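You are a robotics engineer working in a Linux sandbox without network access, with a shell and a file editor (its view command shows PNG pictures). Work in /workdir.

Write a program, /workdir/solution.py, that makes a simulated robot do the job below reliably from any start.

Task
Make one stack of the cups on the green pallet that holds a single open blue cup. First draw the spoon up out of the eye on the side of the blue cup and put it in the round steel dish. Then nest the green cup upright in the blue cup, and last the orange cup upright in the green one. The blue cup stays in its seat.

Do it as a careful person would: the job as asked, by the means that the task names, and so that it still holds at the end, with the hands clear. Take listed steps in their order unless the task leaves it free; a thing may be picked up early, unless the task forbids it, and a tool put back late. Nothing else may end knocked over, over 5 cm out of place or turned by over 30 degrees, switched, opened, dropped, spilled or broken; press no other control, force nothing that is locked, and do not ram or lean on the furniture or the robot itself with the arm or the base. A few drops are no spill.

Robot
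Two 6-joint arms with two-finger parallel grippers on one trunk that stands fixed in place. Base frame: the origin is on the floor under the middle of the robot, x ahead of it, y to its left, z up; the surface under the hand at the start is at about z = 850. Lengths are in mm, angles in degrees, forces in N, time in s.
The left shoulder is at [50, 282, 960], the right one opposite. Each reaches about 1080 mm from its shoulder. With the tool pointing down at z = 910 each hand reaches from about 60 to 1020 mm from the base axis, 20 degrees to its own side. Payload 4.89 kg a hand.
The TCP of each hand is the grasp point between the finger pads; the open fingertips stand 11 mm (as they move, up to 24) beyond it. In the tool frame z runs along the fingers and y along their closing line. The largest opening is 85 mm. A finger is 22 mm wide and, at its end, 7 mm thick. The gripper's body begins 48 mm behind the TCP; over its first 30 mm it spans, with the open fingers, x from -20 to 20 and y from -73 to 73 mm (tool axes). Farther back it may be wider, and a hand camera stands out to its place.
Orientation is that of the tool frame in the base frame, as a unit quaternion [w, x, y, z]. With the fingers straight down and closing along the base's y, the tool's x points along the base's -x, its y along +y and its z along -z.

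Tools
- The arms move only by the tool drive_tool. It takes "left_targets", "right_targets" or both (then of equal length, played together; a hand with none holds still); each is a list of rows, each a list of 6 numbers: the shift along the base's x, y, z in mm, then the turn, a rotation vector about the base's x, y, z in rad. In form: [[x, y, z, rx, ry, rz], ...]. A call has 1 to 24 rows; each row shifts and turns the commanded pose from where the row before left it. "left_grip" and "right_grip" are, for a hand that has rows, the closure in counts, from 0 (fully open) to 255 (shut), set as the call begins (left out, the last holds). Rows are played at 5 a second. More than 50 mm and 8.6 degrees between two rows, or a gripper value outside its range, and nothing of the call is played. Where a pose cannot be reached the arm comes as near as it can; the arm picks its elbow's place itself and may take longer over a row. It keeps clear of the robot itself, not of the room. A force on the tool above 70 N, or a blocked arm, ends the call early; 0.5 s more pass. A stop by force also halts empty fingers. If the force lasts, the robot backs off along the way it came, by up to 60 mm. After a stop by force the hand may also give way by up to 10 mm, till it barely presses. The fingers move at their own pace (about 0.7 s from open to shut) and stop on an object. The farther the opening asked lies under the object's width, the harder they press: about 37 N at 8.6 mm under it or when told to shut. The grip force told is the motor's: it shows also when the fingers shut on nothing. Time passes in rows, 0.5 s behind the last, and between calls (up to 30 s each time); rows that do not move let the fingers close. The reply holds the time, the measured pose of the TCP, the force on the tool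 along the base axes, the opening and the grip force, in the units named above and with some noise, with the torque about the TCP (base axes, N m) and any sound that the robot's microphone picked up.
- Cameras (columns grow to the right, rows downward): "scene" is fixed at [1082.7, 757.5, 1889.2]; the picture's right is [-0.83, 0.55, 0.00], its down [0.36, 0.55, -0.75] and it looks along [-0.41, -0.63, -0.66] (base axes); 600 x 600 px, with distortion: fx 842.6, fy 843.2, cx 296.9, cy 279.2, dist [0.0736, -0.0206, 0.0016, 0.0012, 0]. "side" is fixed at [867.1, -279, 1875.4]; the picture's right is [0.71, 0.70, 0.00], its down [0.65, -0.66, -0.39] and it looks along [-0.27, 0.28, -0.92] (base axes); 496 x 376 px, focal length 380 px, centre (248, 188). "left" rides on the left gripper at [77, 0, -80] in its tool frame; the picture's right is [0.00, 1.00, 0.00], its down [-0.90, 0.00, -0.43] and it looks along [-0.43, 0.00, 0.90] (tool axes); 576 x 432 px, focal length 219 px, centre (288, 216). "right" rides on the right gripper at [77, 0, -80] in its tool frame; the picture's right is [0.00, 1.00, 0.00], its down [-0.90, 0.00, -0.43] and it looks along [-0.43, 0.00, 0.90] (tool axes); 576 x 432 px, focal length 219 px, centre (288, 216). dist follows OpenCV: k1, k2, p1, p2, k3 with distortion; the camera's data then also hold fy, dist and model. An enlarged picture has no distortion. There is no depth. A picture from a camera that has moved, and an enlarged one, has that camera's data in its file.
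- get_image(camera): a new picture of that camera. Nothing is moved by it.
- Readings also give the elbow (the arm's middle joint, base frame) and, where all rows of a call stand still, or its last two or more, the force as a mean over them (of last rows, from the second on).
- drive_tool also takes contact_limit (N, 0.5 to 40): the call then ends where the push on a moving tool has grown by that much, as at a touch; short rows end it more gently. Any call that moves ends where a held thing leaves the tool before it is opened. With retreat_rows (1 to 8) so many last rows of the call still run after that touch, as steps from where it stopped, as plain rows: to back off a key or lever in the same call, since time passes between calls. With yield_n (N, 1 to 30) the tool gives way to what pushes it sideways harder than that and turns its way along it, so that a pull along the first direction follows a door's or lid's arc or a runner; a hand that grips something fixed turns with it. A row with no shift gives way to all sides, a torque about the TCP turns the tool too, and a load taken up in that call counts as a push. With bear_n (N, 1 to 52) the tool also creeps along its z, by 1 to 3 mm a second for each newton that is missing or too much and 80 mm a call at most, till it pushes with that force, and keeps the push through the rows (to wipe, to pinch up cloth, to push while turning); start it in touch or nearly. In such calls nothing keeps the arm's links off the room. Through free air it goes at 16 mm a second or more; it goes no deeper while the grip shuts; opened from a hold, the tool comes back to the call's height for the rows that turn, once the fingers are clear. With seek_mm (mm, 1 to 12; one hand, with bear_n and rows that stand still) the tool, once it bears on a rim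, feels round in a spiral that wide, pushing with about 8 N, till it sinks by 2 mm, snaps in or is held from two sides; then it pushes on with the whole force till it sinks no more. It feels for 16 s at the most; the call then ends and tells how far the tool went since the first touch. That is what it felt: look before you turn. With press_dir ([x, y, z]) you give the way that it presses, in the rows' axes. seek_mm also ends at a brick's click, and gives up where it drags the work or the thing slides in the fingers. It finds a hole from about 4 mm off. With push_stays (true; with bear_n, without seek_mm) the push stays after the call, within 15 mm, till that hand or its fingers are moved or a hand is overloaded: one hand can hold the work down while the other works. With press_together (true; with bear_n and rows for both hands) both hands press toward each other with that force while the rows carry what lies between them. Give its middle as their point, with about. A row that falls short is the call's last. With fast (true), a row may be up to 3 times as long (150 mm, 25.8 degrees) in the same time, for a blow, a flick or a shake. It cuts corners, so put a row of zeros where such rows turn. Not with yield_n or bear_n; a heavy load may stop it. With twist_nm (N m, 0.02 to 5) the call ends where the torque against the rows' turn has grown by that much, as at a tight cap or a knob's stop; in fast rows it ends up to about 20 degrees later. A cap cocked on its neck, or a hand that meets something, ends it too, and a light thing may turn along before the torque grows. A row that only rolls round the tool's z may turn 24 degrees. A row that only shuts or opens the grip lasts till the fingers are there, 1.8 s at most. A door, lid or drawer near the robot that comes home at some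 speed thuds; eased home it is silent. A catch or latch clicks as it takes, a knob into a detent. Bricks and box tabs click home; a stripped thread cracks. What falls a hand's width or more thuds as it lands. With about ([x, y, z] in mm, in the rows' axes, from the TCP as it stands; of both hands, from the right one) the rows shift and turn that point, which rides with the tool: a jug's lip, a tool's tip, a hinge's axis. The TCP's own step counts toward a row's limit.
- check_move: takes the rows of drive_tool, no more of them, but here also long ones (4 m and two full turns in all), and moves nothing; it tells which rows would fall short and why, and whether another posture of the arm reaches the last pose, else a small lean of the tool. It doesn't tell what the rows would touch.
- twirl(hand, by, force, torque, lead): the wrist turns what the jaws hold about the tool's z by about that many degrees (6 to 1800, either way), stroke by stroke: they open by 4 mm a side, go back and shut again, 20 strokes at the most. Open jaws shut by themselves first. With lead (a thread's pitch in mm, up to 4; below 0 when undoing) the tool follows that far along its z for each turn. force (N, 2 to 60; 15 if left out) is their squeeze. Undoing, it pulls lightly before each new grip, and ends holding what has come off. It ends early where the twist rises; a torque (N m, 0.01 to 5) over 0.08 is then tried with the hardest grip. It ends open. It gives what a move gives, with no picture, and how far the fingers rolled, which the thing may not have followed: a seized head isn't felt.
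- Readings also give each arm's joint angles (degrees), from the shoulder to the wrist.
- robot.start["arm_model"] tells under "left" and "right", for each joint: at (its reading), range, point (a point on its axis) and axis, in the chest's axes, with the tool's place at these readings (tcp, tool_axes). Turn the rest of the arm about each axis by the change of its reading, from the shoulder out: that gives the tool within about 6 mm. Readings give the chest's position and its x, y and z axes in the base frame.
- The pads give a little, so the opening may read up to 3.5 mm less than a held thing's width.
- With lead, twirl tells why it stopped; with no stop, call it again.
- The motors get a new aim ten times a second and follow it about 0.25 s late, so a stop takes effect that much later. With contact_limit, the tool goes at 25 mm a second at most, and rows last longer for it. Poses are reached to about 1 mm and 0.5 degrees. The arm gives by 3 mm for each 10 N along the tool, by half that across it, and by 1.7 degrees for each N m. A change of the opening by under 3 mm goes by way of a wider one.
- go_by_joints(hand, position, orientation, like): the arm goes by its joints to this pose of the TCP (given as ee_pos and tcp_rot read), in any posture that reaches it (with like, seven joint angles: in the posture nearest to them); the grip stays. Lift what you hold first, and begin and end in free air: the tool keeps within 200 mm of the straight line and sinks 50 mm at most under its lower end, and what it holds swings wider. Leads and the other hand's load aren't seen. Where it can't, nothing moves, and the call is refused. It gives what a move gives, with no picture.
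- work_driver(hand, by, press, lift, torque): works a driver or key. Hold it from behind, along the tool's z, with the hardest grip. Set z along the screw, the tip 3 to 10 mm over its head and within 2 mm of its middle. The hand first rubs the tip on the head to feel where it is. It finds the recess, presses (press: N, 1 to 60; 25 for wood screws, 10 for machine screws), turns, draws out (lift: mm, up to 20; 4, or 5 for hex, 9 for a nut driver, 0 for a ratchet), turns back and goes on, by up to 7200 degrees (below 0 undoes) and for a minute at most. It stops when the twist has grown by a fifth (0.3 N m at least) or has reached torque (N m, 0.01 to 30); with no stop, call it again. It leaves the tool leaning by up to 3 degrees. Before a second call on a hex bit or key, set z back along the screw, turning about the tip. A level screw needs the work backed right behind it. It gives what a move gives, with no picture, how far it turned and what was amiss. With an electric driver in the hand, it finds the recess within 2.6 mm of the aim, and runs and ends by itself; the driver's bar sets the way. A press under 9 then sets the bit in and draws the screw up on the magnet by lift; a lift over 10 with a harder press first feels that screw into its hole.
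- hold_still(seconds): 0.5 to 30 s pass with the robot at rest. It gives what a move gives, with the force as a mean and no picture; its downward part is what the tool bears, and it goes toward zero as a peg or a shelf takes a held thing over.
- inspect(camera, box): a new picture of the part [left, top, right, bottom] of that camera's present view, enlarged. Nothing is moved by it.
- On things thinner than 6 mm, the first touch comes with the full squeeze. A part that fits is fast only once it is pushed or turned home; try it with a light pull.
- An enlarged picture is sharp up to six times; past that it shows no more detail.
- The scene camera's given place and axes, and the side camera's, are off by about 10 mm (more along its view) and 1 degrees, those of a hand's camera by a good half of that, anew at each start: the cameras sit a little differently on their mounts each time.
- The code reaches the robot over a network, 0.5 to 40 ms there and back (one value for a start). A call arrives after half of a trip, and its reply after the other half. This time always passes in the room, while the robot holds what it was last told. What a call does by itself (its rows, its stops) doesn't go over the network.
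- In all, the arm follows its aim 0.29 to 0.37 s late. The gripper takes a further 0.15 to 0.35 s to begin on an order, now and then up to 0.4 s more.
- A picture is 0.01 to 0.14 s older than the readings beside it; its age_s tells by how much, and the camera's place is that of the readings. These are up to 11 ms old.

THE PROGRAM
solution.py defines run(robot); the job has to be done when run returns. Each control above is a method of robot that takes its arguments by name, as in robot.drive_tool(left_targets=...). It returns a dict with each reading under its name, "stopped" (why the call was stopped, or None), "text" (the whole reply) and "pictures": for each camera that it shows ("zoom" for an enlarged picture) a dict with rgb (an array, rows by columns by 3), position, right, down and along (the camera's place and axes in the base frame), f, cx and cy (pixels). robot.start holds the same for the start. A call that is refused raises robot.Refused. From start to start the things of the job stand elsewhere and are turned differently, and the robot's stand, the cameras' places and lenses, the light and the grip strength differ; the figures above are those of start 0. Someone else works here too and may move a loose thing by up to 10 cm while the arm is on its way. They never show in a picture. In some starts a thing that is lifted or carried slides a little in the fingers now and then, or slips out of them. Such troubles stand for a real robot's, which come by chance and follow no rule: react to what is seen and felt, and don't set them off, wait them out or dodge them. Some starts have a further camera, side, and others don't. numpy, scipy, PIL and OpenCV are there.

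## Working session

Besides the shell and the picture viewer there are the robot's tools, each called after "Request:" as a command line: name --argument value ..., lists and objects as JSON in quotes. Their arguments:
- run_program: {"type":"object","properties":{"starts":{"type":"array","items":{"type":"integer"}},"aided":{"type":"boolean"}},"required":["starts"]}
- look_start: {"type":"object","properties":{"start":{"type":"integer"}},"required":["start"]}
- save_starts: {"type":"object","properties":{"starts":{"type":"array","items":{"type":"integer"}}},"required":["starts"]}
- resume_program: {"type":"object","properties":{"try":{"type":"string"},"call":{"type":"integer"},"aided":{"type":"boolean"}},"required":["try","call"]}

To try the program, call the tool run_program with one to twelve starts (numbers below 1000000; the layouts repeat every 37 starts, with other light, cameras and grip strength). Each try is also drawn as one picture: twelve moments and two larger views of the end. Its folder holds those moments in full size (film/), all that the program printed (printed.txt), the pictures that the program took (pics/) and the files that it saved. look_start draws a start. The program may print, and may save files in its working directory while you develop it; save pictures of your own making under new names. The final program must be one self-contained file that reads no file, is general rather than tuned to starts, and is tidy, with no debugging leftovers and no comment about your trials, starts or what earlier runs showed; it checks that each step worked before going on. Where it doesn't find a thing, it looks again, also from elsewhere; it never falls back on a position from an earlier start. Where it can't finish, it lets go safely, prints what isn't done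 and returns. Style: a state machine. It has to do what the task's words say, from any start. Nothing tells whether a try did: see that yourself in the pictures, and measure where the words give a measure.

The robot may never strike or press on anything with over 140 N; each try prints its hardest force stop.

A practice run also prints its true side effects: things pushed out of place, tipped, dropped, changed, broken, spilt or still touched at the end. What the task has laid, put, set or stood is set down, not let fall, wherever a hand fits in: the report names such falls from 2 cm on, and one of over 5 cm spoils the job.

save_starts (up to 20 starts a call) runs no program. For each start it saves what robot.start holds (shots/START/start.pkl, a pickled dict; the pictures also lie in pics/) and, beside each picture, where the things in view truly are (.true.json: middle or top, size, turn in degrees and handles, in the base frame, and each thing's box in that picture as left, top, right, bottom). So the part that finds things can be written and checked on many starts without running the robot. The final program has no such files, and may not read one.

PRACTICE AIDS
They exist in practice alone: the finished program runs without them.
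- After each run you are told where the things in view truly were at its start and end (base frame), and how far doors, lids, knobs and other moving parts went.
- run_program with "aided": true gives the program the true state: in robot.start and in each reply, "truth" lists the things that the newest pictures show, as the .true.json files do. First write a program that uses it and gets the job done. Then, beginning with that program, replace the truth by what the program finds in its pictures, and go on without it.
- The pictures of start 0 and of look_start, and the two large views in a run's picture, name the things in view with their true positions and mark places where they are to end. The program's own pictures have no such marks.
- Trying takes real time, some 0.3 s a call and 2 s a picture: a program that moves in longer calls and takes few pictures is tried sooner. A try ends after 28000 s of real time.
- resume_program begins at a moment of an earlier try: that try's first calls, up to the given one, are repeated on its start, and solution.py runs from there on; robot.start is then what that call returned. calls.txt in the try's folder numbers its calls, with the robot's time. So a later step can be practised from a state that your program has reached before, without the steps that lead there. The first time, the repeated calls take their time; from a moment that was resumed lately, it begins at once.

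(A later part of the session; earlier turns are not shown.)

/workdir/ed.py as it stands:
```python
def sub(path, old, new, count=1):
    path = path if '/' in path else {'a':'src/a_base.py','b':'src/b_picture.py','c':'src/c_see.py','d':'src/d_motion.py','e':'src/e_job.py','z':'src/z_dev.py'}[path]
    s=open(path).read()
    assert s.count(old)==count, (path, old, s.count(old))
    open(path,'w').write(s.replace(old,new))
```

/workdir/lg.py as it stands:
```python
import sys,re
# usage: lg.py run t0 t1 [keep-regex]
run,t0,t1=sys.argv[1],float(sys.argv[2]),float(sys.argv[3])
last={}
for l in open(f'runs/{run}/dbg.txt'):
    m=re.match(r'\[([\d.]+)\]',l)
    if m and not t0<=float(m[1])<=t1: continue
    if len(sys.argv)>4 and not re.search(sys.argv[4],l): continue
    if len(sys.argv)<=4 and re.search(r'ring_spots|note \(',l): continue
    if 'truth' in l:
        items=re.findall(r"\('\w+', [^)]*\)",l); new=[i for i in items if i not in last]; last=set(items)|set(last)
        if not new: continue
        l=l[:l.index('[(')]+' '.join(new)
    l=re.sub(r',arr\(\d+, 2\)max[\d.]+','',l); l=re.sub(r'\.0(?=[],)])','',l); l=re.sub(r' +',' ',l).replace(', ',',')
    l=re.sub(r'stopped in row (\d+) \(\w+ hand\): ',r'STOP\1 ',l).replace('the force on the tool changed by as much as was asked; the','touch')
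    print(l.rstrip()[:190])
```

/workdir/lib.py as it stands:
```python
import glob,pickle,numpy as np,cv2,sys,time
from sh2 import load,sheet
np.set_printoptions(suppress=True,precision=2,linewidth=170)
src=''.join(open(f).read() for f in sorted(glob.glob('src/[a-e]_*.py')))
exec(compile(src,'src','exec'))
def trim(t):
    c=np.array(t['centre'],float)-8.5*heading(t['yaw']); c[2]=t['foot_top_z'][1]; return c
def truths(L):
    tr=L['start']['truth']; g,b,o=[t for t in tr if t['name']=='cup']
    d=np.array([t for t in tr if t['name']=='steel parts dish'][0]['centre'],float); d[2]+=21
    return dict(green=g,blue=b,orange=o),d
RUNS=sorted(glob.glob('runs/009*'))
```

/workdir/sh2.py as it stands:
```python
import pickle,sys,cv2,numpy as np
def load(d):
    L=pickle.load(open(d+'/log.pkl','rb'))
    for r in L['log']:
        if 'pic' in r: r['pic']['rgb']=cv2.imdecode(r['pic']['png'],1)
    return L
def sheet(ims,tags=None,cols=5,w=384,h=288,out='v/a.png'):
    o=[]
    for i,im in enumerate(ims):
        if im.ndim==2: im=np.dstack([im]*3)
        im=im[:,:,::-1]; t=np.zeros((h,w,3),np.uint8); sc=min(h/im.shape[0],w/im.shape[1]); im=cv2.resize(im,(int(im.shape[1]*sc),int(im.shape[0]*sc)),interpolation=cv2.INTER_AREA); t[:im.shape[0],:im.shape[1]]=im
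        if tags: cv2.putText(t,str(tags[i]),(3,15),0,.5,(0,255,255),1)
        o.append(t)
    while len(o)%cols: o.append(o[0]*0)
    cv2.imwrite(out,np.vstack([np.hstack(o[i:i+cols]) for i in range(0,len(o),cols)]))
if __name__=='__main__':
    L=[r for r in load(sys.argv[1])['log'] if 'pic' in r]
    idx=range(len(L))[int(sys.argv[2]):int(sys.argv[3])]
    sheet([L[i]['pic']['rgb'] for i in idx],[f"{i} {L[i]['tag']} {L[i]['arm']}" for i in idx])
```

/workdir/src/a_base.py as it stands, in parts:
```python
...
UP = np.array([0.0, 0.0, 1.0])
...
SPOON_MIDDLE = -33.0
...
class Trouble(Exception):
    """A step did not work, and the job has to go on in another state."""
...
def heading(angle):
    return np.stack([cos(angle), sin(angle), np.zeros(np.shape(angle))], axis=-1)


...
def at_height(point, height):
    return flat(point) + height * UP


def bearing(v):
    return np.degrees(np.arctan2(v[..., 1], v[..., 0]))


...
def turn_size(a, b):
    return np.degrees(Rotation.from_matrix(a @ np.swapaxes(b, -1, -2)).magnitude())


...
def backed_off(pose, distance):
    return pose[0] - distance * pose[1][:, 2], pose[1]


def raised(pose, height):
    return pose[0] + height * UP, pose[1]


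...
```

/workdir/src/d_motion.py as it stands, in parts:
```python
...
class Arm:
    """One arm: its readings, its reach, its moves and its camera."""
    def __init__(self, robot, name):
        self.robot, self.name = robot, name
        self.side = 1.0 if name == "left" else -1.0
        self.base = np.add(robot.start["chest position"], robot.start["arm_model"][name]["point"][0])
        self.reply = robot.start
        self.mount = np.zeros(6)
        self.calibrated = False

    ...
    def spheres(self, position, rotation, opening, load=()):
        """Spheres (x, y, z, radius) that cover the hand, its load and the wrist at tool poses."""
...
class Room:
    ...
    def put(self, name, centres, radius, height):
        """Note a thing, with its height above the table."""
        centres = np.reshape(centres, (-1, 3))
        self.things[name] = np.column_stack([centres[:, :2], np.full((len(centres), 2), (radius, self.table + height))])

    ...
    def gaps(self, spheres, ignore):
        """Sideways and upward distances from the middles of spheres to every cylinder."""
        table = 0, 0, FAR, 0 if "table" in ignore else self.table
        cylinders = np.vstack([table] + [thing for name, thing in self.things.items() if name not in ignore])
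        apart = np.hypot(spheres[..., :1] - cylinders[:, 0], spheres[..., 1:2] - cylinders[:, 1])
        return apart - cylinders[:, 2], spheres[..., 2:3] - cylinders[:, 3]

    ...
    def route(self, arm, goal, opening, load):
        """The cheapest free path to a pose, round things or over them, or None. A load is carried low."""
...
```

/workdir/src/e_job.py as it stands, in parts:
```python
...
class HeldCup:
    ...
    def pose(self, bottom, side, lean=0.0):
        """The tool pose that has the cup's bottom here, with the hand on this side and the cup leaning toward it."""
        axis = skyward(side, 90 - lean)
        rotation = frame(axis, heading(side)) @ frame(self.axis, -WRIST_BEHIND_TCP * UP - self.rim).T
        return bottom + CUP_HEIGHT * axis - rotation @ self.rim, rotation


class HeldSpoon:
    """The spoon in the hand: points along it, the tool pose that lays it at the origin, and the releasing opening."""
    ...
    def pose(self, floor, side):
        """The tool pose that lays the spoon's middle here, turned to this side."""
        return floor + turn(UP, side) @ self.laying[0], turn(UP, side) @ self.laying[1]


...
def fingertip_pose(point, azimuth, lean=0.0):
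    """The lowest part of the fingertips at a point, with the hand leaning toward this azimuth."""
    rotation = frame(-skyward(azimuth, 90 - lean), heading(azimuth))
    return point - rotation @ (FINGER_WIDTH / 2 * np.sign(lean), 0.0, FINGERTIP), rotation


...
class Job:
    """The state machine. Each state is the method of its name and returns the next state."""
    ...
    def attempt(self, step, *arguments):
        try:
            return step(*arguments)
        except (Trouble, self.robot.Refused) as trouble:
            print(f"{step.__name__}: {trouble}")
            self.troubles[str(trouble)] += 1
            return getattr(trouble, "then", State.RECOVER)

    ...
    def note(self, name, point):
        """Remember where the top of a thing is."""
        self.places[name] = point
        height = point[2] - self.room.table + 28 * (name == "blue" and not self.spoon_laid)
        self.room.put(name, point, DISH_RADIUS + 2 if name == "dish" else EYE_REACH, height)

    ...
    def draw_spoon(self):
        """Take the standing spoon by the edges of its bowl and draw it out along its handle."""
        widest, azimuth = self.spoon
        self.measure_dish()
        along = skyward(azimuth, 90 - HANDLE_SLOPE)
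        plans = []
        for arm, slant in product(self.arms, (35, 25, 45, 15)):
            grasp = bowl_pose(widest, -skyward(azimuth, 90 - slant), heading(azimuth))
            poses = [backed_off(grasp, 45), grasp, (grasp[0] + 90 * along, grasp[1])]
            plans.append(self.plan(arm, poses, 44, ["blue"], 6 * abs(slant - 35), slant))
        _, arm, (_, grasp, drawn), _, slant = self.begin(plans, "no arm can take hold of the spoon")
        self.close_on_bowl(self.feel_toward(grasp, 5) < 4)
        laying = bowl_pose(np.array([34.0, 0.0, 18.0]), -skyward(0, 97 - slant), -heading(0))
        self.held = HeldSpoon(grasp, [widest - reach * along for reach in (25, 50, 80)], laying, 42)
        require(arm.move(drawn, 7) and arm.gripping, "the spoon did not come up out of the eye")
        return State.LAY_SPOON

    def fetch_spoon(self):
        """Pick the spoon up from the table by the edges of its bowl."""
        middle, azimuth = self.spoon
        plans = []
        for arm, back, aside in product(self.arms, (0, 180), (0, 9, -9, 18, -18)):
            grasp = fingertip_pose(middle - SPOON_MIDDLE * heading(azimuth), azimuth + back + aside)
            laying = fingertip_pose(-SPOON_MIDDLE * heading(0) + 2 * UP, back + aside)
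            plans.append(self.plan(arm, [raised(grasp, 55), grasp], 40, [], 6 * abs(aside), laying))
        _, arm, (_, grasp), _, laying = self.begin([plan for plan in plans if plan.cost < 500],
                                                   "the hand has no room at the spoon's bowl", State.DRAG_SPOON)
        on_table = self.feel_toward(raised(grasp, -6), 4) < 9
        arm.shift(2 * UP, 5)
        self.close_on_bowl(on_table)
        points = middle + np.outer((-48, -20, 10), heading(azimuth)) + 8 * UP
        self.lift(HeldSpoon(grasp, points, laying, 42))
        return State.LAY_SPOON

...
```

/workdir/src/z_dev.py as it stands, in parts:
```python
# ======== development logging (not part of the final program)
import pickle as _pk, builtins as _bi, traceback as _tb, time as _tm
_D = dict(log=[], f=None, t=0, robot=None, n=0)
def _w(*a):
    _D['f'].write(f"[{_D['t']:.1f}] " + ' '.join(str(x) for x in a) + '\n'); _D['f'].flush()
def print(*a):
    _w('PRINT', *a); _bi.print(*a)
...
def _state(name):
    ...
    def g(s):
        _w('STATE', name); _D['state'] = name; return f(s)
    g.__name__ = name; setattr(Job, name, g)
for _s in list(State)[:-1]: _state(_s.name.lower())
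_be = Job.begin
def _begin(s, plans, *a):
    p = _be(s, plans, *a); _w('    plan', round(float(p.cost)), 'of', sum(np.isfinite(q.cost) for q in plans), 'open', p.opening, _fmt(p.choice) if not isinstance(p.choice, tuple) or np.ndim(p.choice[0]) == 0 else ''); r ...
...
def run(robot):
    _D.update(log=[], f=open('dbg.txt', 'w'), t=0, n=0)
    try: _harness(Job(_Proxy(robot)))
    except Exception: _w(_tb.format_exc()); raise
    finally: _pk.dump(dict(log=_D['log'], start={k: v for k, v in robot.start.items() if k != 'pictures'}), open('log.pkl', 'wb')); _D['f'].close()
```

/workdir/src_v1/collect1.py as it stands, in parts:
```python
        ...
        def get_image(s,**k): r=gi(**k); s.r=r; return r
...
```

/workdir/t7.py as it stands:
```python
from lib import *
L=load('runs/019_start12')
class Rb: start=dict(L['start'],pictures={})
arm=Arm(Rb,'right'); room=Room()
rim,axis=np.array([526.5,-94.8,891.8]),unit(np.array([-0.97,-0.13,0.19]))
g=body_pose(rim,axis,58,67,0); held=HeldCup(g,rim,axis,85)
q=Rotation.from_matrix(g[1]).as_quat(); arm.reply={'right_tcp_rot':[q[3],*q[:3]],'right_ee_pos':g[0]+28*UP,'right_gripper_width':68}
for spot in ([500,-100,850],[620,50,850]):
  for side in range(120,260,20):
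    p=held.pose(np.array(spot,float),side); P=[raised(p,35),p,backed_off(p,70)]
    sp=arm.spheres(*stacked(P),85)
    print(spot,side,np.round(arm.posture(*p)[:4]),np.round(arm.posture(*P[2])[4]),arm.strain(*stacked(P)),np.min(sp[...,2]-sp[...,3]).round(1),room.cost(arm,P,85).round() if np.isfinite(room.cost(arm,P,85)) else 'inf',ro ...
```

```bash
cd /workdir && for d in runs/0{09,10,11,12,13,14,18,19}_*; do grep -A14 "STATE raise_cup" $d/dbg.txt | grep -A3 "STATE set_cup_down" | grep "go \|PRINT" | head -2 | sed "s|^|$d |" | cut -c1-190; done; grep -n "65\|table" src_v1/d_motion.py | head -20; python - <<'EOF'
from sh2 import *
s=load('runs/019_start12')['start']
m=s['arm_model']['right']
for k in m: print(k,m[k])
EOF
```

```text
runs/011_start5 [225.4]     go right [631.0, -5.0, 925.0] n 19 err [-0.1, -0.5, -1.3] post [532.0, -9.0, 80.0] w 66.6 21.9  
runs/011_start5 [228.0]     go right [631.0, -5.0, 878.0] n 11 err [-0.2, 0.1, 10.1] post [528.0, -9.0, 80.0] w 66.6 21.6 stopped in row 10 (right hand): the force on the tool changed by as 
runs/012_start11 [164.2]     go right [670.0, -7.0, 925.0] n 22 err [0.8, 0.1, 0.5] post [573.0, -12.0, 77.0] w 68.9 20.2  
runs/012_start11 [166.5]     go right [670.0, -7.0, 878.0] n 11 err [0.6, 0.7, 14.5] post [570.0, -12.0, 77.0] w 67.7 20.7 stopped in row 9 (right hand): the force on the tool changed by as 
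runs/012_start14 [215.8]     go right [667.0, -235.0, 925.0] n 27 err [0.4, 5.6, -0.5] post [536.0, -0.0, -90.0] w 68.6 20.4  
runs/012_start14 [215.8] PRINT SET_CUP_DOWN: the hand did not get where it was sent
runs/012_start8 [189.0]     go right [472.0, -5.0, 924.0] n 23 err [0.6, 0.8, -0.1] post [378.0, -4.0, 85.0] w 68.6 38.6  
runs/012_start8 [191.3]     go right [472.0, -5.0, 877.0] n 11 err [-0.1, 1.4, 17.0] post [373.0, -4.0, 86.0] w 68.4 38.3 stopped in row 9 (right hand): the force on the tool changed by as m
runs/019_start10 [303.5] PRINT set_cup_down: there is no free place to set the cup down
runs/019_start10 [305.8]     go left [670.0, 214.0, 875.0] n 9 err [0.6, -0.3, 12.8] post [506.0, 10.0, 37.0] w 65.9 30.2 stopped in row 7 (left hand): the force on the tool changed by as mu
runs/019_start11 [173.7] PRINT set_cup_down: there is no free place to set the cup down
runs/019_start11 [175.1]     go right [665.0, -52.0, 875.0] n 10 err [0.1, 0.0, 39.6] post [576.0, 12.0, 10.0] w 56.9 9.4 stopped in row 3 (right hand): the force on the tool changed by as m
runs/019_start12 [424.5] PRINT set_cup_down: there is no free place to set the cup down
runs/019_start12 [426.9]     go right [582.0, -87.0, 874.0] n 9 err [-0.4, 0.0, 12.1] post [482.0, 12.0, 13.0] w 68.3 29.2 stopped in row 8 (right hand): the force on the tool changed by as 
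runs/019_start14 [345.4] PRINT set_cup_down: there is no free place to set the cup down
runs/019_start14 [347.8]     go right [694.0, -72.0, 874.0] n 9 err [-0.2, 0.6, 11.7] post [502.0, 30.0, -86.0] w 68.5 21.3 stopped in row 8 (right hand): the force on the tool changed by as
62:        radii = np.broadcast_to(np.append(parts[:, 3], (65, 65))[:, None], centres.shape[:-2] + (len(parts) + 2, 1))
121:    """The table and the things on it, each as upright cylinders (x, y, radius, top)."""
124:        self.table = TABLE_ABOUT
128:        """Note a thing, with its height above the table."""
130:        self.things[name] = np.column_stack([centres[:, :2], np.full((len(centres), 2), (radius, self.table + height))])
137:        table = 0, 0, 1e4, 0 if "table" in ignore else self.table
138:        cylinders = np.vstack([table] + [thing for name, thing in self.things.items() if name not in ignore])
159:        if not np.isfinite(strain) or np.min(spheres[..., 2] - spheres[..., 3]) < self.table - 5:
161:        gap = self.clearance(spheres, ("table", arm.name, *ignore)).min()
209:            if self.clearance(spheres) > 25 and np.min(spheres[:, 2] - spheres[:, 3]) > self.table + 105:
at [-6.89, -2.06, 0.0, 82.12, 80.06, 90.0, -6.88]
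range [[-170.0, 170.0], [-95.0, 112.0], [0.0, 0.0], [2.0, 164.0], [-66.0, 273.0], [-170.0, 170.0], [-175.0, 175.0]]
point [[60.0, -420.0, 0.0], [76.5, -283.0, 0.0], [76.5, -283.0, 0.0], [45.6, -411.2, 424.7], [429.0, -457.5, 492.4], [444.2, -331.4, 492.4], [543.5, -343.4, 392.4]]
axis [[0.0, 0.0, 1.0], [0.1199, 0.9928, 0.0], [0.0, 0.0, 0.0], [0.1199, 0.9928, 0.0], [-0.1199, -0.9928, 0.0], [-0.9928, 0.1199, 0.0], [0.0, 0.0, -1.0]]
slides [False, False, False, False, False, False, False]
tcp [543.5, -343.4, 250.4]
tool_axes [[-1.0, 0.0001, 0.0], [0.0001, 1.0, 0.0], [0.0, 0.0, -1.0]]
```

```bash
cd /workdir && grep -n "STATE\|PRINT" runs/012_start11/dbg.txt | sed -n 8,40p | cut -c1-110; python lg.py 012_start11 160 215 "go |STATE|PRINT" | cut -c1-170 | head -30
```

```text
98:[104.1] STATE nest_cup
103:[109.7] PRINT NEST_CUP: the load has slipped out of the fingers
104:[109.7] STATE recover
105:[111.2] STATE survey
119:[130.3] STATE check_stack
125:[140.2] STATE find_cup
134:[146.5] STATE raise_cup
139:[158.5] STATE set_cup_down
145:[170.5] STATE find_cup
154:[178.4] STATE pinch_cup
169:[194.7] STATE nest_cup
185:[209.5] STATE check_stack
190:[211.4] STATE find_cup
199:[218.8] STATE pinch_cup
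214:[235.1] PRINT PINCH_CUP: the load has slipped out of the fingers
215:[235.1] STATE recover
216:[236.6] STATE survey
227:[254.3] STATE check_stack
233:[263.8] STATE find_cup
242:[270.8] STATE raise_cup
247:[281.8] STATE set_cup_down
249:[288.0] PRINT SET_CUP_DOWN: the hand did not get where it was sent
250:[288.0] STATE recover
254:[293.6] STATE survey
258:[297.9] PRINT SURVEY: the right arm cannot get clear
259:[297.9] STATE recover
260:[299.4] STATE survey
271:[318.1] STATE check_stack
282:[335.4] PRINT CHECK_STACK: the top of the stack is not seen
283:[335.4] STATE recover
284:[337.4] STATE survey
295:[359.0] STATE check_stack
306:[376.3] PRINT CHECK_STACK: the top of the stack is not seen
[164.2] go right [670,-7,925] n 22 err [0.8,0.1,0.5] post [573,-12,77] w 68.9 20.2
[166.5] go right [670,-7,878] n 11 err [0.6,0.7,14.5] post [570,-12,77] w 67.7 20.7 STOP9 touch
[168.3] go right [671,-6,893] n 2 err [0,0,0] post [570,-12,77] w 85.3 0.0
[170.5] go right [682,-69,920] n 8 err [-0.2,0.3,-0.3] post [578,-24,65] w 85.3 0.1
[170.5] STATE find_cup
[174.6] go right [689,-176,1012] n 14 err [-1.4,-1.4,0.9] post [657,-15,21] w 85.3 0.1
[178.4] go right [588,12,1081] n 15 err [0.1,-0.8,-1.3] post [588,20,22] w 85.3 0.1
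[178.4] STATE pinch_cup
[183.3] go right [714,-45,1054] n 15 err [-0.2,0.5,0.1] post [738,-5,61] w 85.3 0.0
[185.5] go right [627,-23,1011] n 6 err [0.2,-0.4,0.9] post [610,8,87] w 25.6 0.1
[186.5] go right [627,-23,1012] n 2 err [0.2,-0.1,-0.1] post [610,9,86] w 25.6 0.1
[187.5] go right [628,-23,1011] n 2 err [0,0,0] post [610,9,86] w 25.6 0.1
[191.3] go right [636,-18,941] n 16 err [0.5,-0.2,0.6] post [594,8,87] w 25.6 0.0
[193.3] go right [637,-18,942] n 2 err [0,0,0.2] post [594,8,87] w 5.3 18.5
[194.7] go right [637,-18,967] n 5 err [0.3,0.4,-0.5] post [604,8,87] w 5.3 18.4
[194.7] STATE nest_cup
[198.4] go right [805,-68,1076] n 11 err [0.1,1,-1.8] post [723,16,80] w 5.3 18.5
[200.9] go right [809,-68,1073] n 3 err [-0.4,0.1,-0.1] post [717,18,81] w 5.3 18.7
[206.1] go right [819,-63,999] n 18 err [-0.8,-1.9,1.4] post [735,10,81] w 5.3 18.6
[207.7] go right [818,-65,1000] n 2 err [0.7,0.5,-0.5] post [735,10,81] w 20.1 0.1
[209.5] go right [812,-67,1044] n 6 err [-0.1,-0,1] post [745,10,81] w 20.1 0.2
[209.5] STATE check_stack
[211.4] go right [829,-124,1091] n 6 err [-0.2,-0.7,-1] post [702,19,81] w 85.1 0.1
[211.4] STATE find_cup
[214.6] go right [659,-1,1003] n 8 err [1.8,0.4,0.9] post [571,6,86] w 85.1 0.1
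```

```bash
cd /workdir && python lg.py 012_start11 225 298 "go |STATE|PRINT|fit_cup" | grep -v "w 85.. 0" | cut -c1-210 | head -24; python lg.py 012_start14 205 222 "go |STATE|PRINT|fit_cup" | cut -c1-170
```

```text
[226.1] go right [609,133,1011] n 9 err [-0.7,-0.2,-0.4] post [691,8,84] w 26.3 0.1
[227.1] go right [609,133,1010] n 2 err [0,0,-0.1] post [691,8,84] w 26.3 0.1
[228.1] go right [609,133,1010] n 2 err [0,0,0] post [691,8,84] w 26.3 0.0
[231.7] go right [617,139,941] n 15 err [0.9,-0.2,1.1] post [675,8,84] w 26.3 0.0
[233.7] go right [617,139,942] n 2 err [0,0,0] post [675,8,84] w 4.1 18.6
[235.1] go right [617,139,967] n 5 err [0.1,0,-0.2] post [683,8,84] w 7.3 0.7
[235.1] PRINT PINCH_CUP: the load has slipped out of the fingers
[235.1] STATE recover
[236.6] STATE survey
[254.3] STATE check_stack
[263.8] STATE find_cup
[270.8] fit_cup ((pic60,pic62),orange) -> (0.94,[534.4,0.3,892.5],[-0.45,-0.87,0.19])
[270.8] STATE raise_cup
[280.4] go right [560,48,887] n 2 err [-0.1,-0.1,0] post [545,10,-33] w 68.6 20.7
[281.8] go right [560,48,912] n 5 err [0.5,1,-0.1] post [553,10,-33] w 68.6 21.0
[281.8] STATE set_cup_down
[288] go right [667,4,926] n 24 err [-9.4,1.6,-1.1] post [625,4,-96] w 68.6 21.1
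[288] PRINT SET_CUP_DOWN: the hand did not get where it was sent
[288] STATE recover
[289] go right [657,5,876] n 11 err [0,0,44.3] post [625,4,-96] w 68.6 20.7
[291.1] go right [657,5,920] n 2 err [1,0,-6.7] post [622,5,-93] w 80.8 0.0
[292.3] go right [626,37,935] n 7 err [141.8,20.3,39.7] post [758,60,-87] w 63.5 0.0 STOP2 the force on the tool passed its limit at 403 N (the readin
[293.6] STATE survey
[294.2] go right [437,-235,1248] n 35 err [416.2,267.4,-295.1] post [812,41,-54] w 83.1 0.0 STOP1 the arm was blocked (hand on something outside); the comman
[205.4] go right [665,-109,888] n 2 err [-0.6,0.3,-0] post [544,11,4] w 84.9 0.1
[207.4] go right [664,-109,888] n 2 err [-0.1,-0.1,0.3] post [542,11,4] w 68.6 21.1
[208.8] go right [664,-109,913] n 5 err [0.1,-0.3,0.1] post [550,11,4] w 68.6 21.0
[208.8] STATE set_cup_down
[215.8] go right [667,-235,925] n 27 err [0.4,5.6,-0.5] post [536,-0,-90] w 68.6 20.4
[215.8] PRINT SET_CUP_DOWN: the hand did not get where it was sent
[215.8] STATE recover
[217.2] go right [667,-230,875] n 11 err [0,0.3,33.2] post [535,-0,-89] w 68.6 20.8
[219.2] go right [667,-229,908] n 2 err [-0.1,0,-0.2] post [535,-0,-90] w 85.2 0.0
[221] go right [649,-189,931] n 6 err [-1.7,-0.6,1.1] post [551,-8,-81] w 85.2 0.0
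```

```bash
cd /workdir && python lg.py 019_start12 60 385 "truth|STATE (fetch|drag|lay)|PRINT|plan|STOP|stopped|find_dish|FORCED" | cut -c1-150 | head -70
```

```text
[66] STATE lay_spoon
[66] FORCED DROP spoon 3 12
[71] PRINT lay_spoon: the load has slipped out of the fingers
[102.3] truth 20 ('cof',[721,-75,853],73,13) ('ste',[726,-320,871],-177,0) ('cup',[539,-124,898],76,0) ('cup',[802,-64,925],-100,0) ('cup',[416,181,89
[102.3] find_dish (pic20,[727.3,-316.3,891.4]) -> [725.8,-319.3,891.4]
[121.3] STATE fetch_spoon
[121.3] PRINT fetch_spoon: the hand has no room at the spoon's bowl
[121.3] STATE drag_spoon
[126.6] plan 301 of 125 open 0 [-48.6,-50.4,0]
[129.8] go right [714,-96,870] n 14 err [-1.8,-3.7,7.9] post [546,16,-48] w 0.0 19.3 STOP13 touch
[138.5] truth 25 ('cof',[700,-100,853],73,13)
[138.5] find_dish (pic25,[725.8,-319.3,891.4]) -> [725.8,-319.3,891.4]
[157] STATE fetch_spoon
[157] PRINT fetch_spoon: the hand has no room at the spoon's bowl
[157] STATE drag_spoon
[160.5] plan 245 of 159 open 0 [-47.7,-51.2,0]
[163.7] go right [693,-123,867] n 14 err [2.2,0.3,8.6] post [609,0,-106] w 0.1 19.0 STOP14 touch
[171.6] truth 30 ('cof',[656,-147,853],73,11)
[171.6] find_dish (pic30,[725.8,-319.3,891.4]) -> [725.8,-319.3,891.4]
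[184.1] STATE fetch_spoon
[188.3] plan 58 of 20 open 40
[191.4] go right [666,-115,867] n 13 err [1,-0.3,5.7] post [587,0,-58] w 40.0 0.1 STOP13 touch
[195.8] STATE lay_spoon
[198.7] go right [734,-287,979] n 10 err [0.5,-1.1,-2.1] post [630,-0,-75] w 25.7 0.1 STOP11 the held thing left the tool; the commanded pose is now t
[198.7] PRINT lay_spoon: the load has slipped out of the fingers
[229.7] truth 41 ('cof',[797,-227,853],177,13) ('ste',[687,-262,871],-179,0)
[229.7] find_dish (pic41,[686.8,-259.6,891.4]) -> [686.8,-264.1,891.4]
[247.1] STATE fetch_spoon
[251.5] plan 481 of 1 open 40
[253.1] go right [762,-224,867] n 14 err [-0.3,1.3,47.3] post [648,-0,-7] w 39.8 0.1 STOP6 touch
[257.7] PRINT fetch_spoon: the fingers did not close on the spoon's bowl
[259.5] find_dish (pic46,[686.8,-264.1,891.4]) -> [686.8,-264.1,891.4]
[279.3] STATE fetch_spoon
[279.3] PRINT fetch_spoon: the hand has no room at the spoon's bowl
[279.3] STATE drag_spoon
[284.7] plan 356 of 117 open 0 [65.8,23.9,0]
[287.7] go right [820,-230,867] n 13 err [1.5,-0.1,8.5] post [691,0,4] w 0.1 24.0 STOP13 touch
[295.9] truth 51 ('cof',[847,-209,853],176,11)
[295.9] find_dish (pic51,[686.8,-264.1,891.4]) -> [686.8,-261.1,891.4]
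[315.6] STATE fetch_spoon
[321.6] plan 12 of 7 open 40
[324.8] go right [813,-208,867] n 13 err [1.5,0.7,5.6] post [691,-0,10] w 39.9 0.0 STOP13 touch
[329.1] STATE lay_spoon
[331.9] plan 2 of 23 open 45 180
[331.9] truth 56 ('cof',[685,-260,958],180,11)
[331.9] find_dish (pic56,[686.8,-261.1,891.4]) -> [686.8,-264.1,891.4]
[337.7] go right [654,-261,886] n 2 err [0.1,-1.8,1.4] post [528,0,2] w 29.5 8.5 STOP2 touch
[343.9] truth 57 ('cof',[686,-263,867],180,11)
[343.9] find_dish (pic57,[686.8,-261.1,891.4]) -> [686.8,-261.1,891.4]
[360.5] plan 8 of 49 open 26 (211.00,-1)
[370.2] FORCED DROP green 6 14
[375.7] PRINT nest_cup: the load has slipped out of the fingers
```

```bash
cd /workdir && python lg.py 019_start12 183 232 | cut -c1-170; python lg.py 019_start12 246 258 | cut -c1-170;  python lg.py 014_start17 40 200 "truth" | grep -o "^\S*\|('ste[^)]*)" | paste -s | cut -c1-600
```

```text
[184.1] go right [612,-103,991] n 6 err [-0.9,0.7,0.6] post [575,4,-114] w 85.2 0.0
[184.1] truth 34 ('cof',[656,-147,853],73,11) ('ste',[726,-320,871],-177,0) ('cup',[539,-124,898],76,0) ('cup',[802,-64,925],-100,0) ('cup',[416,181,898],32,0)
[184.1] find_lying_spoon (pic34,[655.4,-146.9,853.4]) -> (0.74,[656.2,-146.9,853.4],73)
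[184.1] STATE fetch_spoon
[188.3] go right [666,-115,928] n 12 err [-0.3,0,-1.4] post [602,-0,-58] w 40.0 0.0
[188.3] plan 58 of 20 open 40
[191.4] go right [666,-115,867] n 13 err [1,-0.3,5.7] post [587,0,-58] w 40.0 0.1 STOP13 touch
[192.5] go right [667,-116,875] n 2 err [0,0,-0.2] post [587,-0,-58] w 40.0 0.0
[194.4] go right [667,-116,874] n 1 err [0.1,0,0] post [587,-0,-58] w 29.4 9.8
[195.8] go right [667,-116,902] n 5 err [-0.2,0,0.1] post [595,-0,-58] w 29.4 10.1
[195.8] STATE lay_spoon
[198.7] go right [734,-287,979] n 10 err [0.5,-1.1,-2.1] post [630,-0,-75] w 25.7 0.1 STOP11 the held thing left the tool; the commanded pose is now th
[198.7] PRINT lay_spoon: the load has slipped out of the fingers
[198.7] STATE recover
[200.6] go right [735,-289,977] n 1 err [0.6,0.7,-0.2] post [631,-0,-75] w 42.6 0.0
[202.6] go right [736,-288,1027] n 7 err [-0.8,-0.1,-0.6] post [652,-0,-75] w 42.6 0.1
[202.6] STATE survey
[206.7] go right [437,-235,1248] n 17 err [-1.1,0.1,1.5] post [531,20,33] w 85.1 0.1
[210.4] go right [462,-368,1273] n 15 err [1,1,-0.9] post [570,-10,-106] w 85.1 0.0
[214.3] go right [340,-560,1240] n 16 err [-0.1,-1.2,-0.3] post [554,-0,-52] w 85.1 0.1
[217.2] go left [437,235,1248] n 11 err [1.1,-1.1,1.3] post [534,20,-33] w 85.3 0.0
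[220.9] go left [462,368,1273] n 15 err [-1.4,1.1,-1.3] post [571,-11,107] w 85.3 0.1
[220.9] cup_spots ((pic35,pic36,pic37,pic38,pic39,pic40),green) -> ([525,-115,887.4])
[220.9] cup_spots ((pic35,pic36,pic37,pic38,pic39,pic40),orange) -> ([420,175,887.4])
[220.9] STATE find_spoon
[225.7] go left [340,560,1240] n 16 err [0.6,0.9,-1.2] post [553,-0,52] w 85.3 0.0
[229.7] go right [718,-206,1079] n 16 err [-0.1,-0.8,-0.9] post [712,-6,-51] w 85.1 0.0
[229.7] truth 41 ('cof',[797,-227,853],177,13) ('ste',[687,-262,871],-179,0)
[229.7] find_dish (pic41,[686.8,-259.6,891.4]) -> [686.8,-264.1,891.4]
[229.7] find_lying_spoon (pic41,[686.8,-264.1,867.4]) -> (0.24,[693.2,-233.7,867.4],170)
[247.1] go right [797,-166,991] n 6 err [0.6,0.2,-0.5] post [736,-2,-78] w 85.1 0.0
[247.1] truth 45 ('cof',[797,-227,853],177,13) ('ste',[687,-262,871],-179,0) ('cup',[539,-124,898],76,0) ('cup',[802,-64,925],-100,0) ('cup',[416,181,898],32,0)
[247.1] find_lying_spoon (pic45,[797.3,-227.8,853.4]) -> (0.67,[794.9,-227.8,853.4],174)
[247.1] STATE fetch_spoon
[251.5] go right [762,-224,928] n 14 err [0,1.7,0.4] post [653,-0,-7] w 39.8 0.1
[251.5] plan 481 of 1 open 40
[253.1] go right [762,-224,867] n 14 err [-0.3,1.3,47.3] post [648,-0,-7] w 39.8 0.1 STOP6 touch
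[254.2] go right [762,-223,916] n 2 err [-0.2,-0.1,0.2] post [649,-0,-7] w 39.8 0.1
[255.6] go right [762,-223,916] n 1 err [0,0,0] post [649,-0,-7] w 39.8 0.0
[257.7] go right [762,-223,971] n 7 err [-0.2,-0.7,0.5] post [668,-0,-7] w 39.8 0.1
[257.7] PRINT fetch_spoon: the fingers did not close on the spoon's bowl
[257.7] STATE find_spoon
[42.7]	('ste',[459,-274,871],13,0)	[103.8]	[133.8]	('ste',[372,-245,871],14,0)	[135.8]	[137.2]	[148]
```

View /workdir/runs/019_start12/film.png

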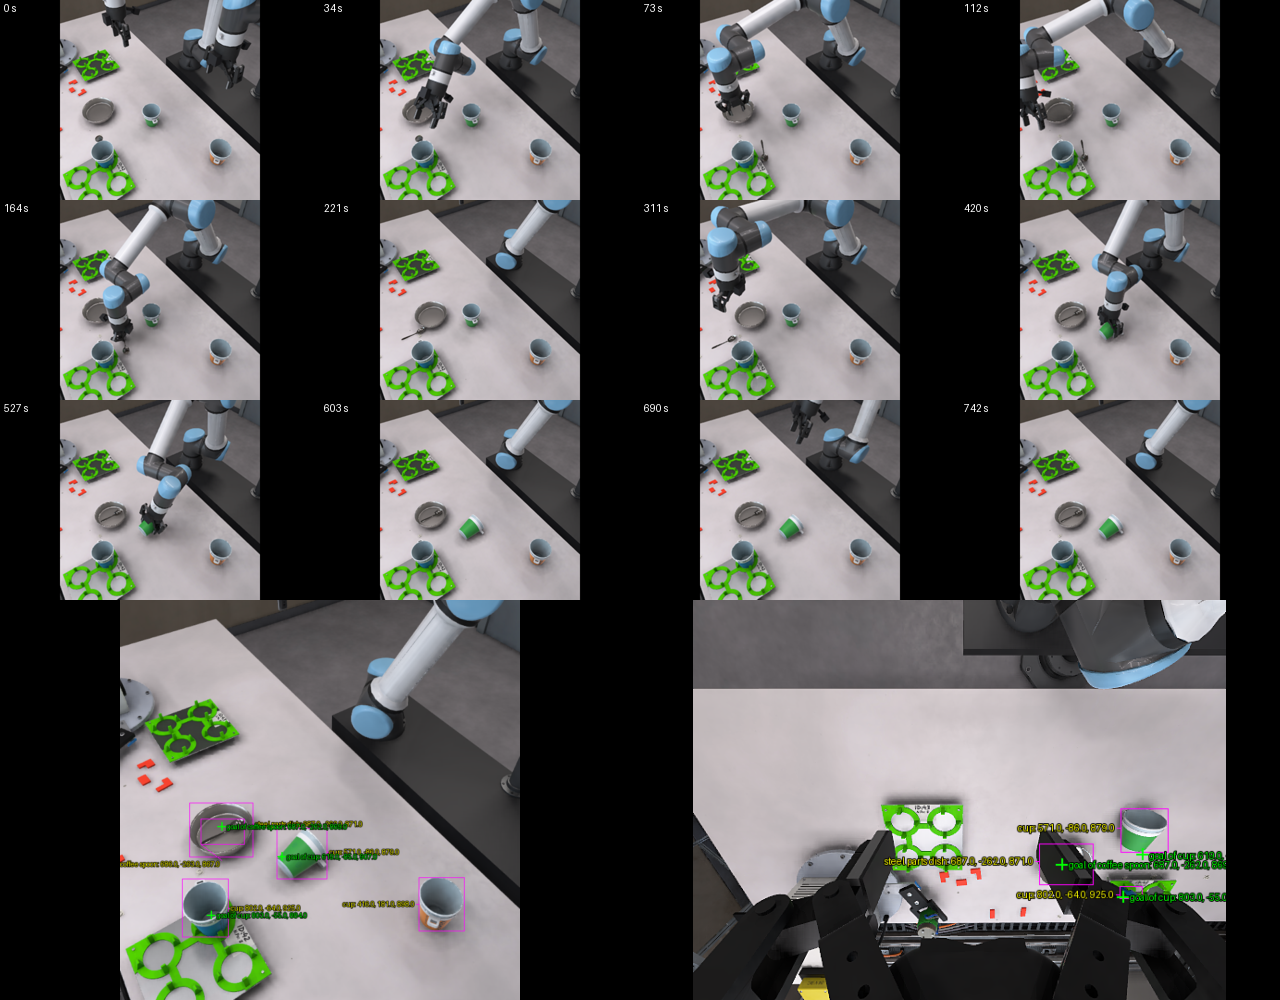

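```bash
cd /workdir && awk '$2>=184 && $2<=260 && /drive/{printf "%s@%s ", $1,$2}' runs/019_start12/calls.txt; cat > solution.py <<'EOF'
def run(robot):
    y = robot.get_image(camera="scene")
    print([(t['name'], t['centre']) for t in y['truth'] if t['name'] in ('steel parts dish', 'coffee spoon')])
EOF
```

```text
126@184.1 129@188.3 130@191.4 131@192.5 132@194.4 133@195.8 135@198.7 136@200.6 137@202.6 139@206.7 142@210.4 145@214.3 147@217.2 150@220.9 155@225.7 157@229.7 160@233.8 163@239.3 166@243.4 169@247.1 172@251.5 173@253.1 174@254.2 175@255.6 176@257.7 178@259.5 
```

Request:
resume_program --try "019_start12" --call 135 --aided true

```text
start 12: the program ran to its end; ended at 199 s after 1 calls; force stops 0; side effects: spoon dish was pushed out of place; coffee spoon was let fall 4 cm into its place; picture: runs/020_start12/film.png
truly, at the start (base frame, mm): coffee spoon middle [794.0, -104.0, 942.0], turned -24.0 degrees; steel parts dish middle [726.0, -320.0, 871.0], turned -177.0 degrees; cup middle [539.0, -124.0, 898.0], turned 76.0 degrees; cup middle [802.0, -65.0, 925.0], turned -100.0 degrees; cup middle [416.0, 181.0, 898.0], turned 32.0 degrees; L-shaped puzzle piece middle [749.0, -511.0, 853.0], turned -172.0 degrees
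truly, at the end (base frame, mm): coffee spoon middle [797.0, -227.0, 853.0], turned 177.0 degrees; steel parts dish middle [687.0, -262.0, 871.0], turned -179.0 degrees; cup middle [539.0, -124.0, 898.0], turned 76.0 degrees; cup middle [802.0, -64.0, 925.0], turned -100.0 degrees; cup middle [416.0, 181.0, 898.0], turned 32.0 degrees; puzzle bar middle [929.0, -338.0, 853.0], turned -178.0 degrees; L-shaped puzzle piece middle [749.0, -511.0, 853.0], turned -172.0 degrees; puzzle bar middle [938.0, -446.0, 853.0], turned -176.0 degrees; puzzle tile middle [785.0, -556.0, 853.0], turned -84.0 degrees; cup pallet middle [860.0, -3.0, 875.0], turned -90.0 degrees; stepped puzzle piece middle [761.0, -609.0, 853.0], turned -174.0 degrees; suction tool middle [875.0, -658.0, 910.0], turned -152.0 degrees; cup pallet middle [600.0, -655.0, 875.0], turned -90.0 degrees
[('coffee spoon', [797.0, -227.0, 853.0]), ('steel parts dish', [687.0, -262.0, 871.0])]
```

Request:
resume_program --try "019_start12" --call 139 --aided true

```text
start 12: the program ran to its end; ended at 207 s after 1 calls; force stops 0; side effects: spoon dish was pushed out of place; coffee spoon was let fall 4 cm into its place; picture: runs/021_start12/film.png
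truly, at the start (base frame, mm): coffee spoon middle [794.0, -104.0, 942.0], turned -24.0 degrees; steel parts dish middle [726.0, -320.0, 871.0], turned -177.0 degrees; cup middle [539.0, -124.0, 898.0], turned 76.0 degrees; cup middle [802.0, -65.0, 925.0], turned -100.0 degrees; cup middle [416.0, 181.0, 898.0], turned 32.0 degrees; L-shaped puzzle piece middle [749.0, -511.0, 853.0], turned -172.0 degrees
truly, at the end (base frame, mm): coffee spoon middle [797.0, -227.0, 853.0], turned 177.0 degrees; steel parts dish middle [687.0, -262.0, 871.0], turned -179.0 degrees; cup middle [539.0, -124.0, 898.0], turned 76.0 degrees; cup middle [802.0, -64.0, 925.0], turned -100.0 degrees; cup middle [416.0, 181.0, 898.0], turned 32.0 degrees; lid stopper middle [478.0, 735.0, 872.0], turned to 0.0 degrees (shut 0.0, open 80.0); cup lid middle [469.0, 754.0, 860.0], turned 110.0 degrees
truly, parts that move: lid stopper turns from 0 (shut) to 80 (open) degrees: 0 at the start, 0 to 0 on the way, 0 at the end
[('coffee spoon', [797.0, -227.0, 853.0]), ('steel parts dish', [687.0, -262.0, 871.0])]
```

Request:
resume_program --try "019_start12" --call 176 --aided true

```text
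start 12: the program ran to its end; ended at 258 s after 1 calls; force stops 0; side effects: spoon dish was pushed out of place; coffee spoon was let fall 4 cm into its place; picture: runs/022_start12/film.png
truly, at the start (base frame, mm): coffee spoon middle [794.0, -104.0, 942.0], turned -24.0 degrees; steel parts dish middle [726.0, -320.0, 871.0], turned -177.0 degrees; cup middle [539.0, -124.0, 898.0], turned 76.0 degrees; cup middle [802.0, -65.0, 925.0], turned -100.0 degrees; cup middle [416.0, 181.0, 898.0], turned 32.0 degrees; L-shaped puzzle piece middle [749.0, -511.0, 853.0], turned -172.0 degrees
truly, at the end (base frame, mm): coffee spoon middle [797.0, -227.0, 853.0], turned 177.0 degrees; steel parts dish middle [687.0, -262.0, 871.0], turned -179.0 degrees; cup middle [539.0, -124.0, 898.0], turned 76.0 degrees; cup middle [802.0, -64.0, 925.0], turned -100.0 degrees; cup middle [416.0, 181.0, 898.0], turned 32.0 degrees; puzzle bar middle [929.0, -338.0, 853.0], turned -178.0 degrees; cup pallet middle [860.0, -3.0, 875.0], turned -90.0 degrees; puzzle bar middle [938.0, -446.0, 853.0], turned -176.0 degrees; L-shaped puzzle piece middle [749.0, -511.0, 853.0], turned -172.0 degrees; puzzle tile middle [785.0, -556.0, 853.0], turned -84.0 degrees; stepped puzzle piece middle [761.0, -609.0, 853.0], turned -174.0 degrees; lid stopper middle [478.0, 735.0, 872.0], turned to 0.0 degrees (shut 0.0, open 80.0); cup lid middle [469.0, 754.0, 860.0], turned 110.0 degrees
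truly, parts that move: lid stopper turns from 0 (shut) to 80 (open) degrees: 0 at the start, 0 to 0 on the way, 0 at the end
[('coffee spoon', [797.0, -227.0, 853.0]), ('steel parts dish', [687.0, -262.0, 871.0])]
```

Request:
resume_program --try "019_start12" --call 133 --aided true

```text
start 12: the program ran to its end; ended at 196 s after 1 calls; force stops 0; side effects: spoon is still touched; picture: runs/023_start12/film.png
truly, at the start (base frame, mm): coffee spoon middle [794.0, -104.0, 942.0], turned -24.0 degrees; steel parts dish middle [726.0, -320.0, 871.0], turned -177.0 degrees; cup middle [539.0, -124.0, 898.0], turned 76.0 degrees; cup middle [802.0, -65.0, 925.0], turned -100.0 degrees; cup middle [416.0, 181.0, 898.0], turned 32.0 degrees; L-shaped puzzle piece middle [749.0, -511.0, 853.0], turned -172.0 degrees
truly, at the end (base frame, mm): coffee spoon middle [657.0, -147.0, 881.0], turned 73.0 degrees; steel parts dish middle [726.0, -320.0, 871.0], turned -177.0 degrees; cup middle [539.0, -124.0, 898.0], turned 76.0 degrees; cup middle [802.0, -64.0, 925.0], turned -100.0 degrees; cup middle [416.0, 181.0, 898.0], turned 32.0 degrees; cup pallet middle [860.0, -3.0, 875.0], turned -90.0 degrees; puzzle bar middle [929.0, -338.0, 853.0], turned -178.0 degrees; L-shaped puzzle piece middle [749.0, -511.0, 853.0], turned -172.0 degrees; puzzle bar middle [938.0, -446.0, 853.0], turned -176.0 degrees
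[('coffee spoon', [657.0, -147.0, 881.0]), ('steel parts dish', [726.0, -320.0, 871.0])]
```

```bash
cd /workdir && cat src/[a-e]_*.py > solution.py && python - <<'EOF' >> solution.py
from sh2 import *
s=load('runs/019_start12')['start']
print("_S =", repr({k:s[k] for k in ('arm_model','chest position')}))
print('''
def run(robot):
    class R:
        start = dict(robot.start, **_S); Refused = robot.Refused
        def __getattr__(s, n): return getattr(robot, n)
    job = Job(R()); arm = job.arm = job.arms[1]; arm.calibrated = True
    job.room.table = 849.4; job.room.put("left", (340, 560, 0), 100, 800)
    job.note("dish", np.array([725.8, -319.3, 891.4])); job.note("blue", np.array([803., -56, 972])); job.note("green", np.array([537., -132, 945]))
    middle, az = np.array([656.2, -146.9, 849.4]), 73
    grasp = raised(arm.pose, -29); back = round(((bearing(grasp[1][:, 0]) - az) % 360) / 9) * 9
    job.held = HeldSpoon(grasp, middle + np.outer((-48, -20, 10), heading(az)) + 8 * UP, fingertip_pose(-SPOON_MIDDLE * heading(0) + 2 * UP, back), 42)
    inner = Arm.follow
    def follow(s, P, *a, **k):
        for p in P[1:]:
            inner(s, [p], rest=0)
            y = robot.get_image(camera="right")
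            print(np.round(s.pose[0]), s.opening, s.reply["right_wrist_force"], [(t['centre'], t['yaw'], t['tilt']) for t in y['truth'] if t['name'] in ('steel parts dish', 'coffee spoon')])
        raise Trouble("end")
    Arm.follow = follow
    job.attempt(job.lay_spoon)
''')
EOF
```

```text
(no output)
```

Request:
resume_program --try "019_start12" --call 133 --aided true

```text
start 12: the program ran to its end; ended at 204 s after 19 calls; force stops 0; side effects: none; picture: runs/024_start12/film.png
truly, at the start (base frame, mm): coffee spoon middle [794.0, -104.0, 942.0], turned -24.0 degrees; steel parts dish middle [726.0, -320.0, 871.0], turned -177.0 degrees; cup middle [539.0, -124.0, 898.0], turned 76.0 degrees; cup middle [802.0, -65.0, 925.0], turned -100.0 degrees; cup middle [416.0, 181.0, 898.0], turned 32.0 degrees; L-shaped puzzle piece middle [749.0, -511.0, 853.0], turned -172.0 degrees
truly, at the end (base frame, mm): coffee spoon middle [664.0, -228.0, 853.0], turned 28.0 degrees; steel parts dish middle [808.0, -263.0, 871.0], turned -178.0 degrees; cup middle [539.0, -124.0, 898.0], turned 76.0 degrees; cup middle [802.0, -64.0, 925.0], turned -100.0 degrees; cup middle [416.0, 181.0, 898.0], turned 32.0 degrees; puzzle bar middle [929.0, -338.0, 853.0], turned -178.0 degrees; L-shaped puzzle piece middle [749.0, -511.0, 853.0], turned -172.0 degrees; puzzle bar middle [938.0, -446.0, 853.0], turned -176.0 degrees; puzzle tile middle [785.0, -556.0, 853.0], turned -84.0 degrees; cup pallet middle [860.0, -3.0, 875.0], turned -90.0 degrees; stepped puzzle piece middle [761.0, -609.0, 853.0], turned -174.0 degrees; cup pallet middle [600.0, -655.0, 875.0], turned -90.0 degrees; lid stopper middle [478.0, 735.0, 872.0],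 turned to 0.0 degrees (shut 0.0, open 80.0); cup lid middle [469.0, 754.0, 860.0], turned 110.0 degrees
truly, parts that move: lid stopper turns from 0 (shut) to 80 (open) degrees: 0 at the start, 0 to 0 on the way, 0 at the end
[ 675. -137.  903.] 29.7 [0.1, -0.7, 0.2] [([665.0, -169.0, 881.0], 73.0, 11), ([726.0, -320.0, 871.0], -177.0, 0)]
[ 685. -159.  929.] 29.7 [0.1, 0.0, 1.0] [([675.0, -191.0, 907.0], 73.0, 11), ([726.0, -320.0, 871.0], -177.0, 0)]
[ 692. -180.  942.] 29.7 [0.8, 0.9, 0.2] [([682.0, -212.0, 921.0], 74.0, 11), ([726.0, -320.0, 871.0], -177.0, 0)]
[ 701. -202.  945.] 29.7 [-0.1, -0.9, 0.1] [([694.0, -231.0, 902.0], 74.0, 27), ([726.0, -320.0, 871.0], -177.0, 0)]
[ 709. -222.  944.] 25.4 [0.1, -0.7, 0.4] [([664.0, -228.0, 853.0], 28.0, 13), ([805.0, -265.0, 871.0], -177.0, 0)]
[ 716. -245.  945.] 25.4 [0.3, 0.5, -1.4] [([664.0, -228.0, 853.0], 28.0, 13), ([808.0, -263.0, 871.0], -178.0, 0)]
[ 726. -266.  948.] 25.4 [0.3, 0.0, -0.5] [([664.0, -228.0, 853.0], 28.0, 13), ([808.0, -263.0, 871.0], -178.0, 0)]
[ 734. -287.  979.] 25.4 [0.4, 0.1, 1.2] [([664.0, -228.0, 853.0], 28.0, 13), ([808.0, -263.0, 871.0], -178.0, 0)]
[ 735. -288.  978.] 25.4 [-0.2, -0.8, -0.1] [([664.0, -228.0, 853.0], 28.0, 13), ([808.0, -263.0, 871.0], -178.0, 0)]
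lay_spoon: end
```

```bash
cd /workdir && python - <<'EOF'
from ed import sub
sub('e','''        plans = []
        for index, side in product([index for index in np.argsort(costs) if gaps[index] > 20][:25], range(0, 360, 20)):
            pose = held.pose(at_height(spots[index], self.room.table), side)
            cost = costs[index] + 0.3 * turn_size(pose[1], arm.pose[1])
''','''        best = [index for index in np.argsort(costs) if gaps[index] > 20][:20]
        plans = []
        for index, side, lean in product(best, range(0, 360, 15), (0, -6, -12)):
            pose = held.pose(at_height(spots[index], self.room.table), side, lean)
            cost = costs[index] + 0.3 * turn_size(pose[1], arm.pose[1]) - 5 * lean
''')
sub('e','plan.cost < 500','plan.cost < 350')
sub('z','''        _w('STATE', name); _D['state'] = name; return f(s)''','''        _w('STATE', name); _D['state'] = name
        _D['snaps'].append(_cp.deepcopy(dict(t=_D['t'], state=name, things=s.room.things, table=s.room.table, arm=s.arm and s.arm.name, held=s.held and (type(s.held).__name__, s.held.__dict__),
            arms=[dict(mount=a.mount, calibrated=a.calibrated, reply={k: v for k, v in a.reply.items() if k.startswith(a.name)}) for a in s.arms],
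            job={k: v for k, v in s.__dict__.items() if k not in ('robot', 'arms', 'arm', 'held', 'room')})))
        return f(s)''')
sub('z','time as _tm','time as _tm, copy as _cp')
sub('z',"_D.update(log=[], ","_D.update(log=[], snaps=[], ")
sub('z',"dict(log=_D['log'], start","dict(log=_D['log'], snaps=_D['snaps'], start")
s=open('t7.py').read()
s=s[:s.index('for spot in')]+'''
for spot in ([500,-100,850],[620,50,850],[450,-250,850]):
  for lean in (0,-6,-12):
    o=[]
    for side in range(0,360,15):
        p=held.pose(np.array(spot,float),side,lean); P=[raised(p,35),p,backed_off(p,70)]
        c=room.cost(arm,P,85)
        if np.isfinite(c): o.append((side,round(c),round(np.min(arm.spheres(*p,85)[-2:,2])),room.route(arm,P[0],68,held.spheres) is not None))
    print(spot,lean,o)
'''
open('t7.py','w').write(s)
EOF
python t7.py
```

```text
[500, -100, 850] 0 []
[500, -100, 850] -6 [(105, 153, 1007, True), (165, 148, 935, True), (180, 118, 924, True), (300, 143, 1007, True)]
[500, -100, 850] -12 [(75, 71, 1028, True), (90, 98, 1028, True), (105, 118, 1028, True), (165, 97, 964, True), (180, 81, 952, True), (240, 190, 967, True), (300, 112, 1028, True), (315, 91, 1028, True), (330, 70, 1028, True)]
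[620, 50, 850] 0 []
[620, 50, 850] -6 [(165, 152, 939, True), (180, 81, 926, True), (240, 87, 927, True), (315, 142, 1007, True)]
[620, 50, 850] -12 [(105, 176, 1028, True), (165, 112, 967, True), (180, 59, 954, True), (225, 63, 948, True), (240, 62, 955, True), (255, 101, 970, True), (300, 119, 1028, True), (315, 111, 1028, True), (330, 130, 1028, True)]
[450, -250, 850] 0 []
[450, -250, 850] -6 [(90, 145, 1007, True), (270, 149, 1007, True)]
[450, -250, 850] -12 [(60, 73, 1028, True), (75, 93, 1028, True), (90, 115, 1028, True), (105, 121, 1028, True), (150, 190, 968, True), (270, 122, 1028, True), (285, 102, 1028, True), (300, 77, 1028, True)]
```

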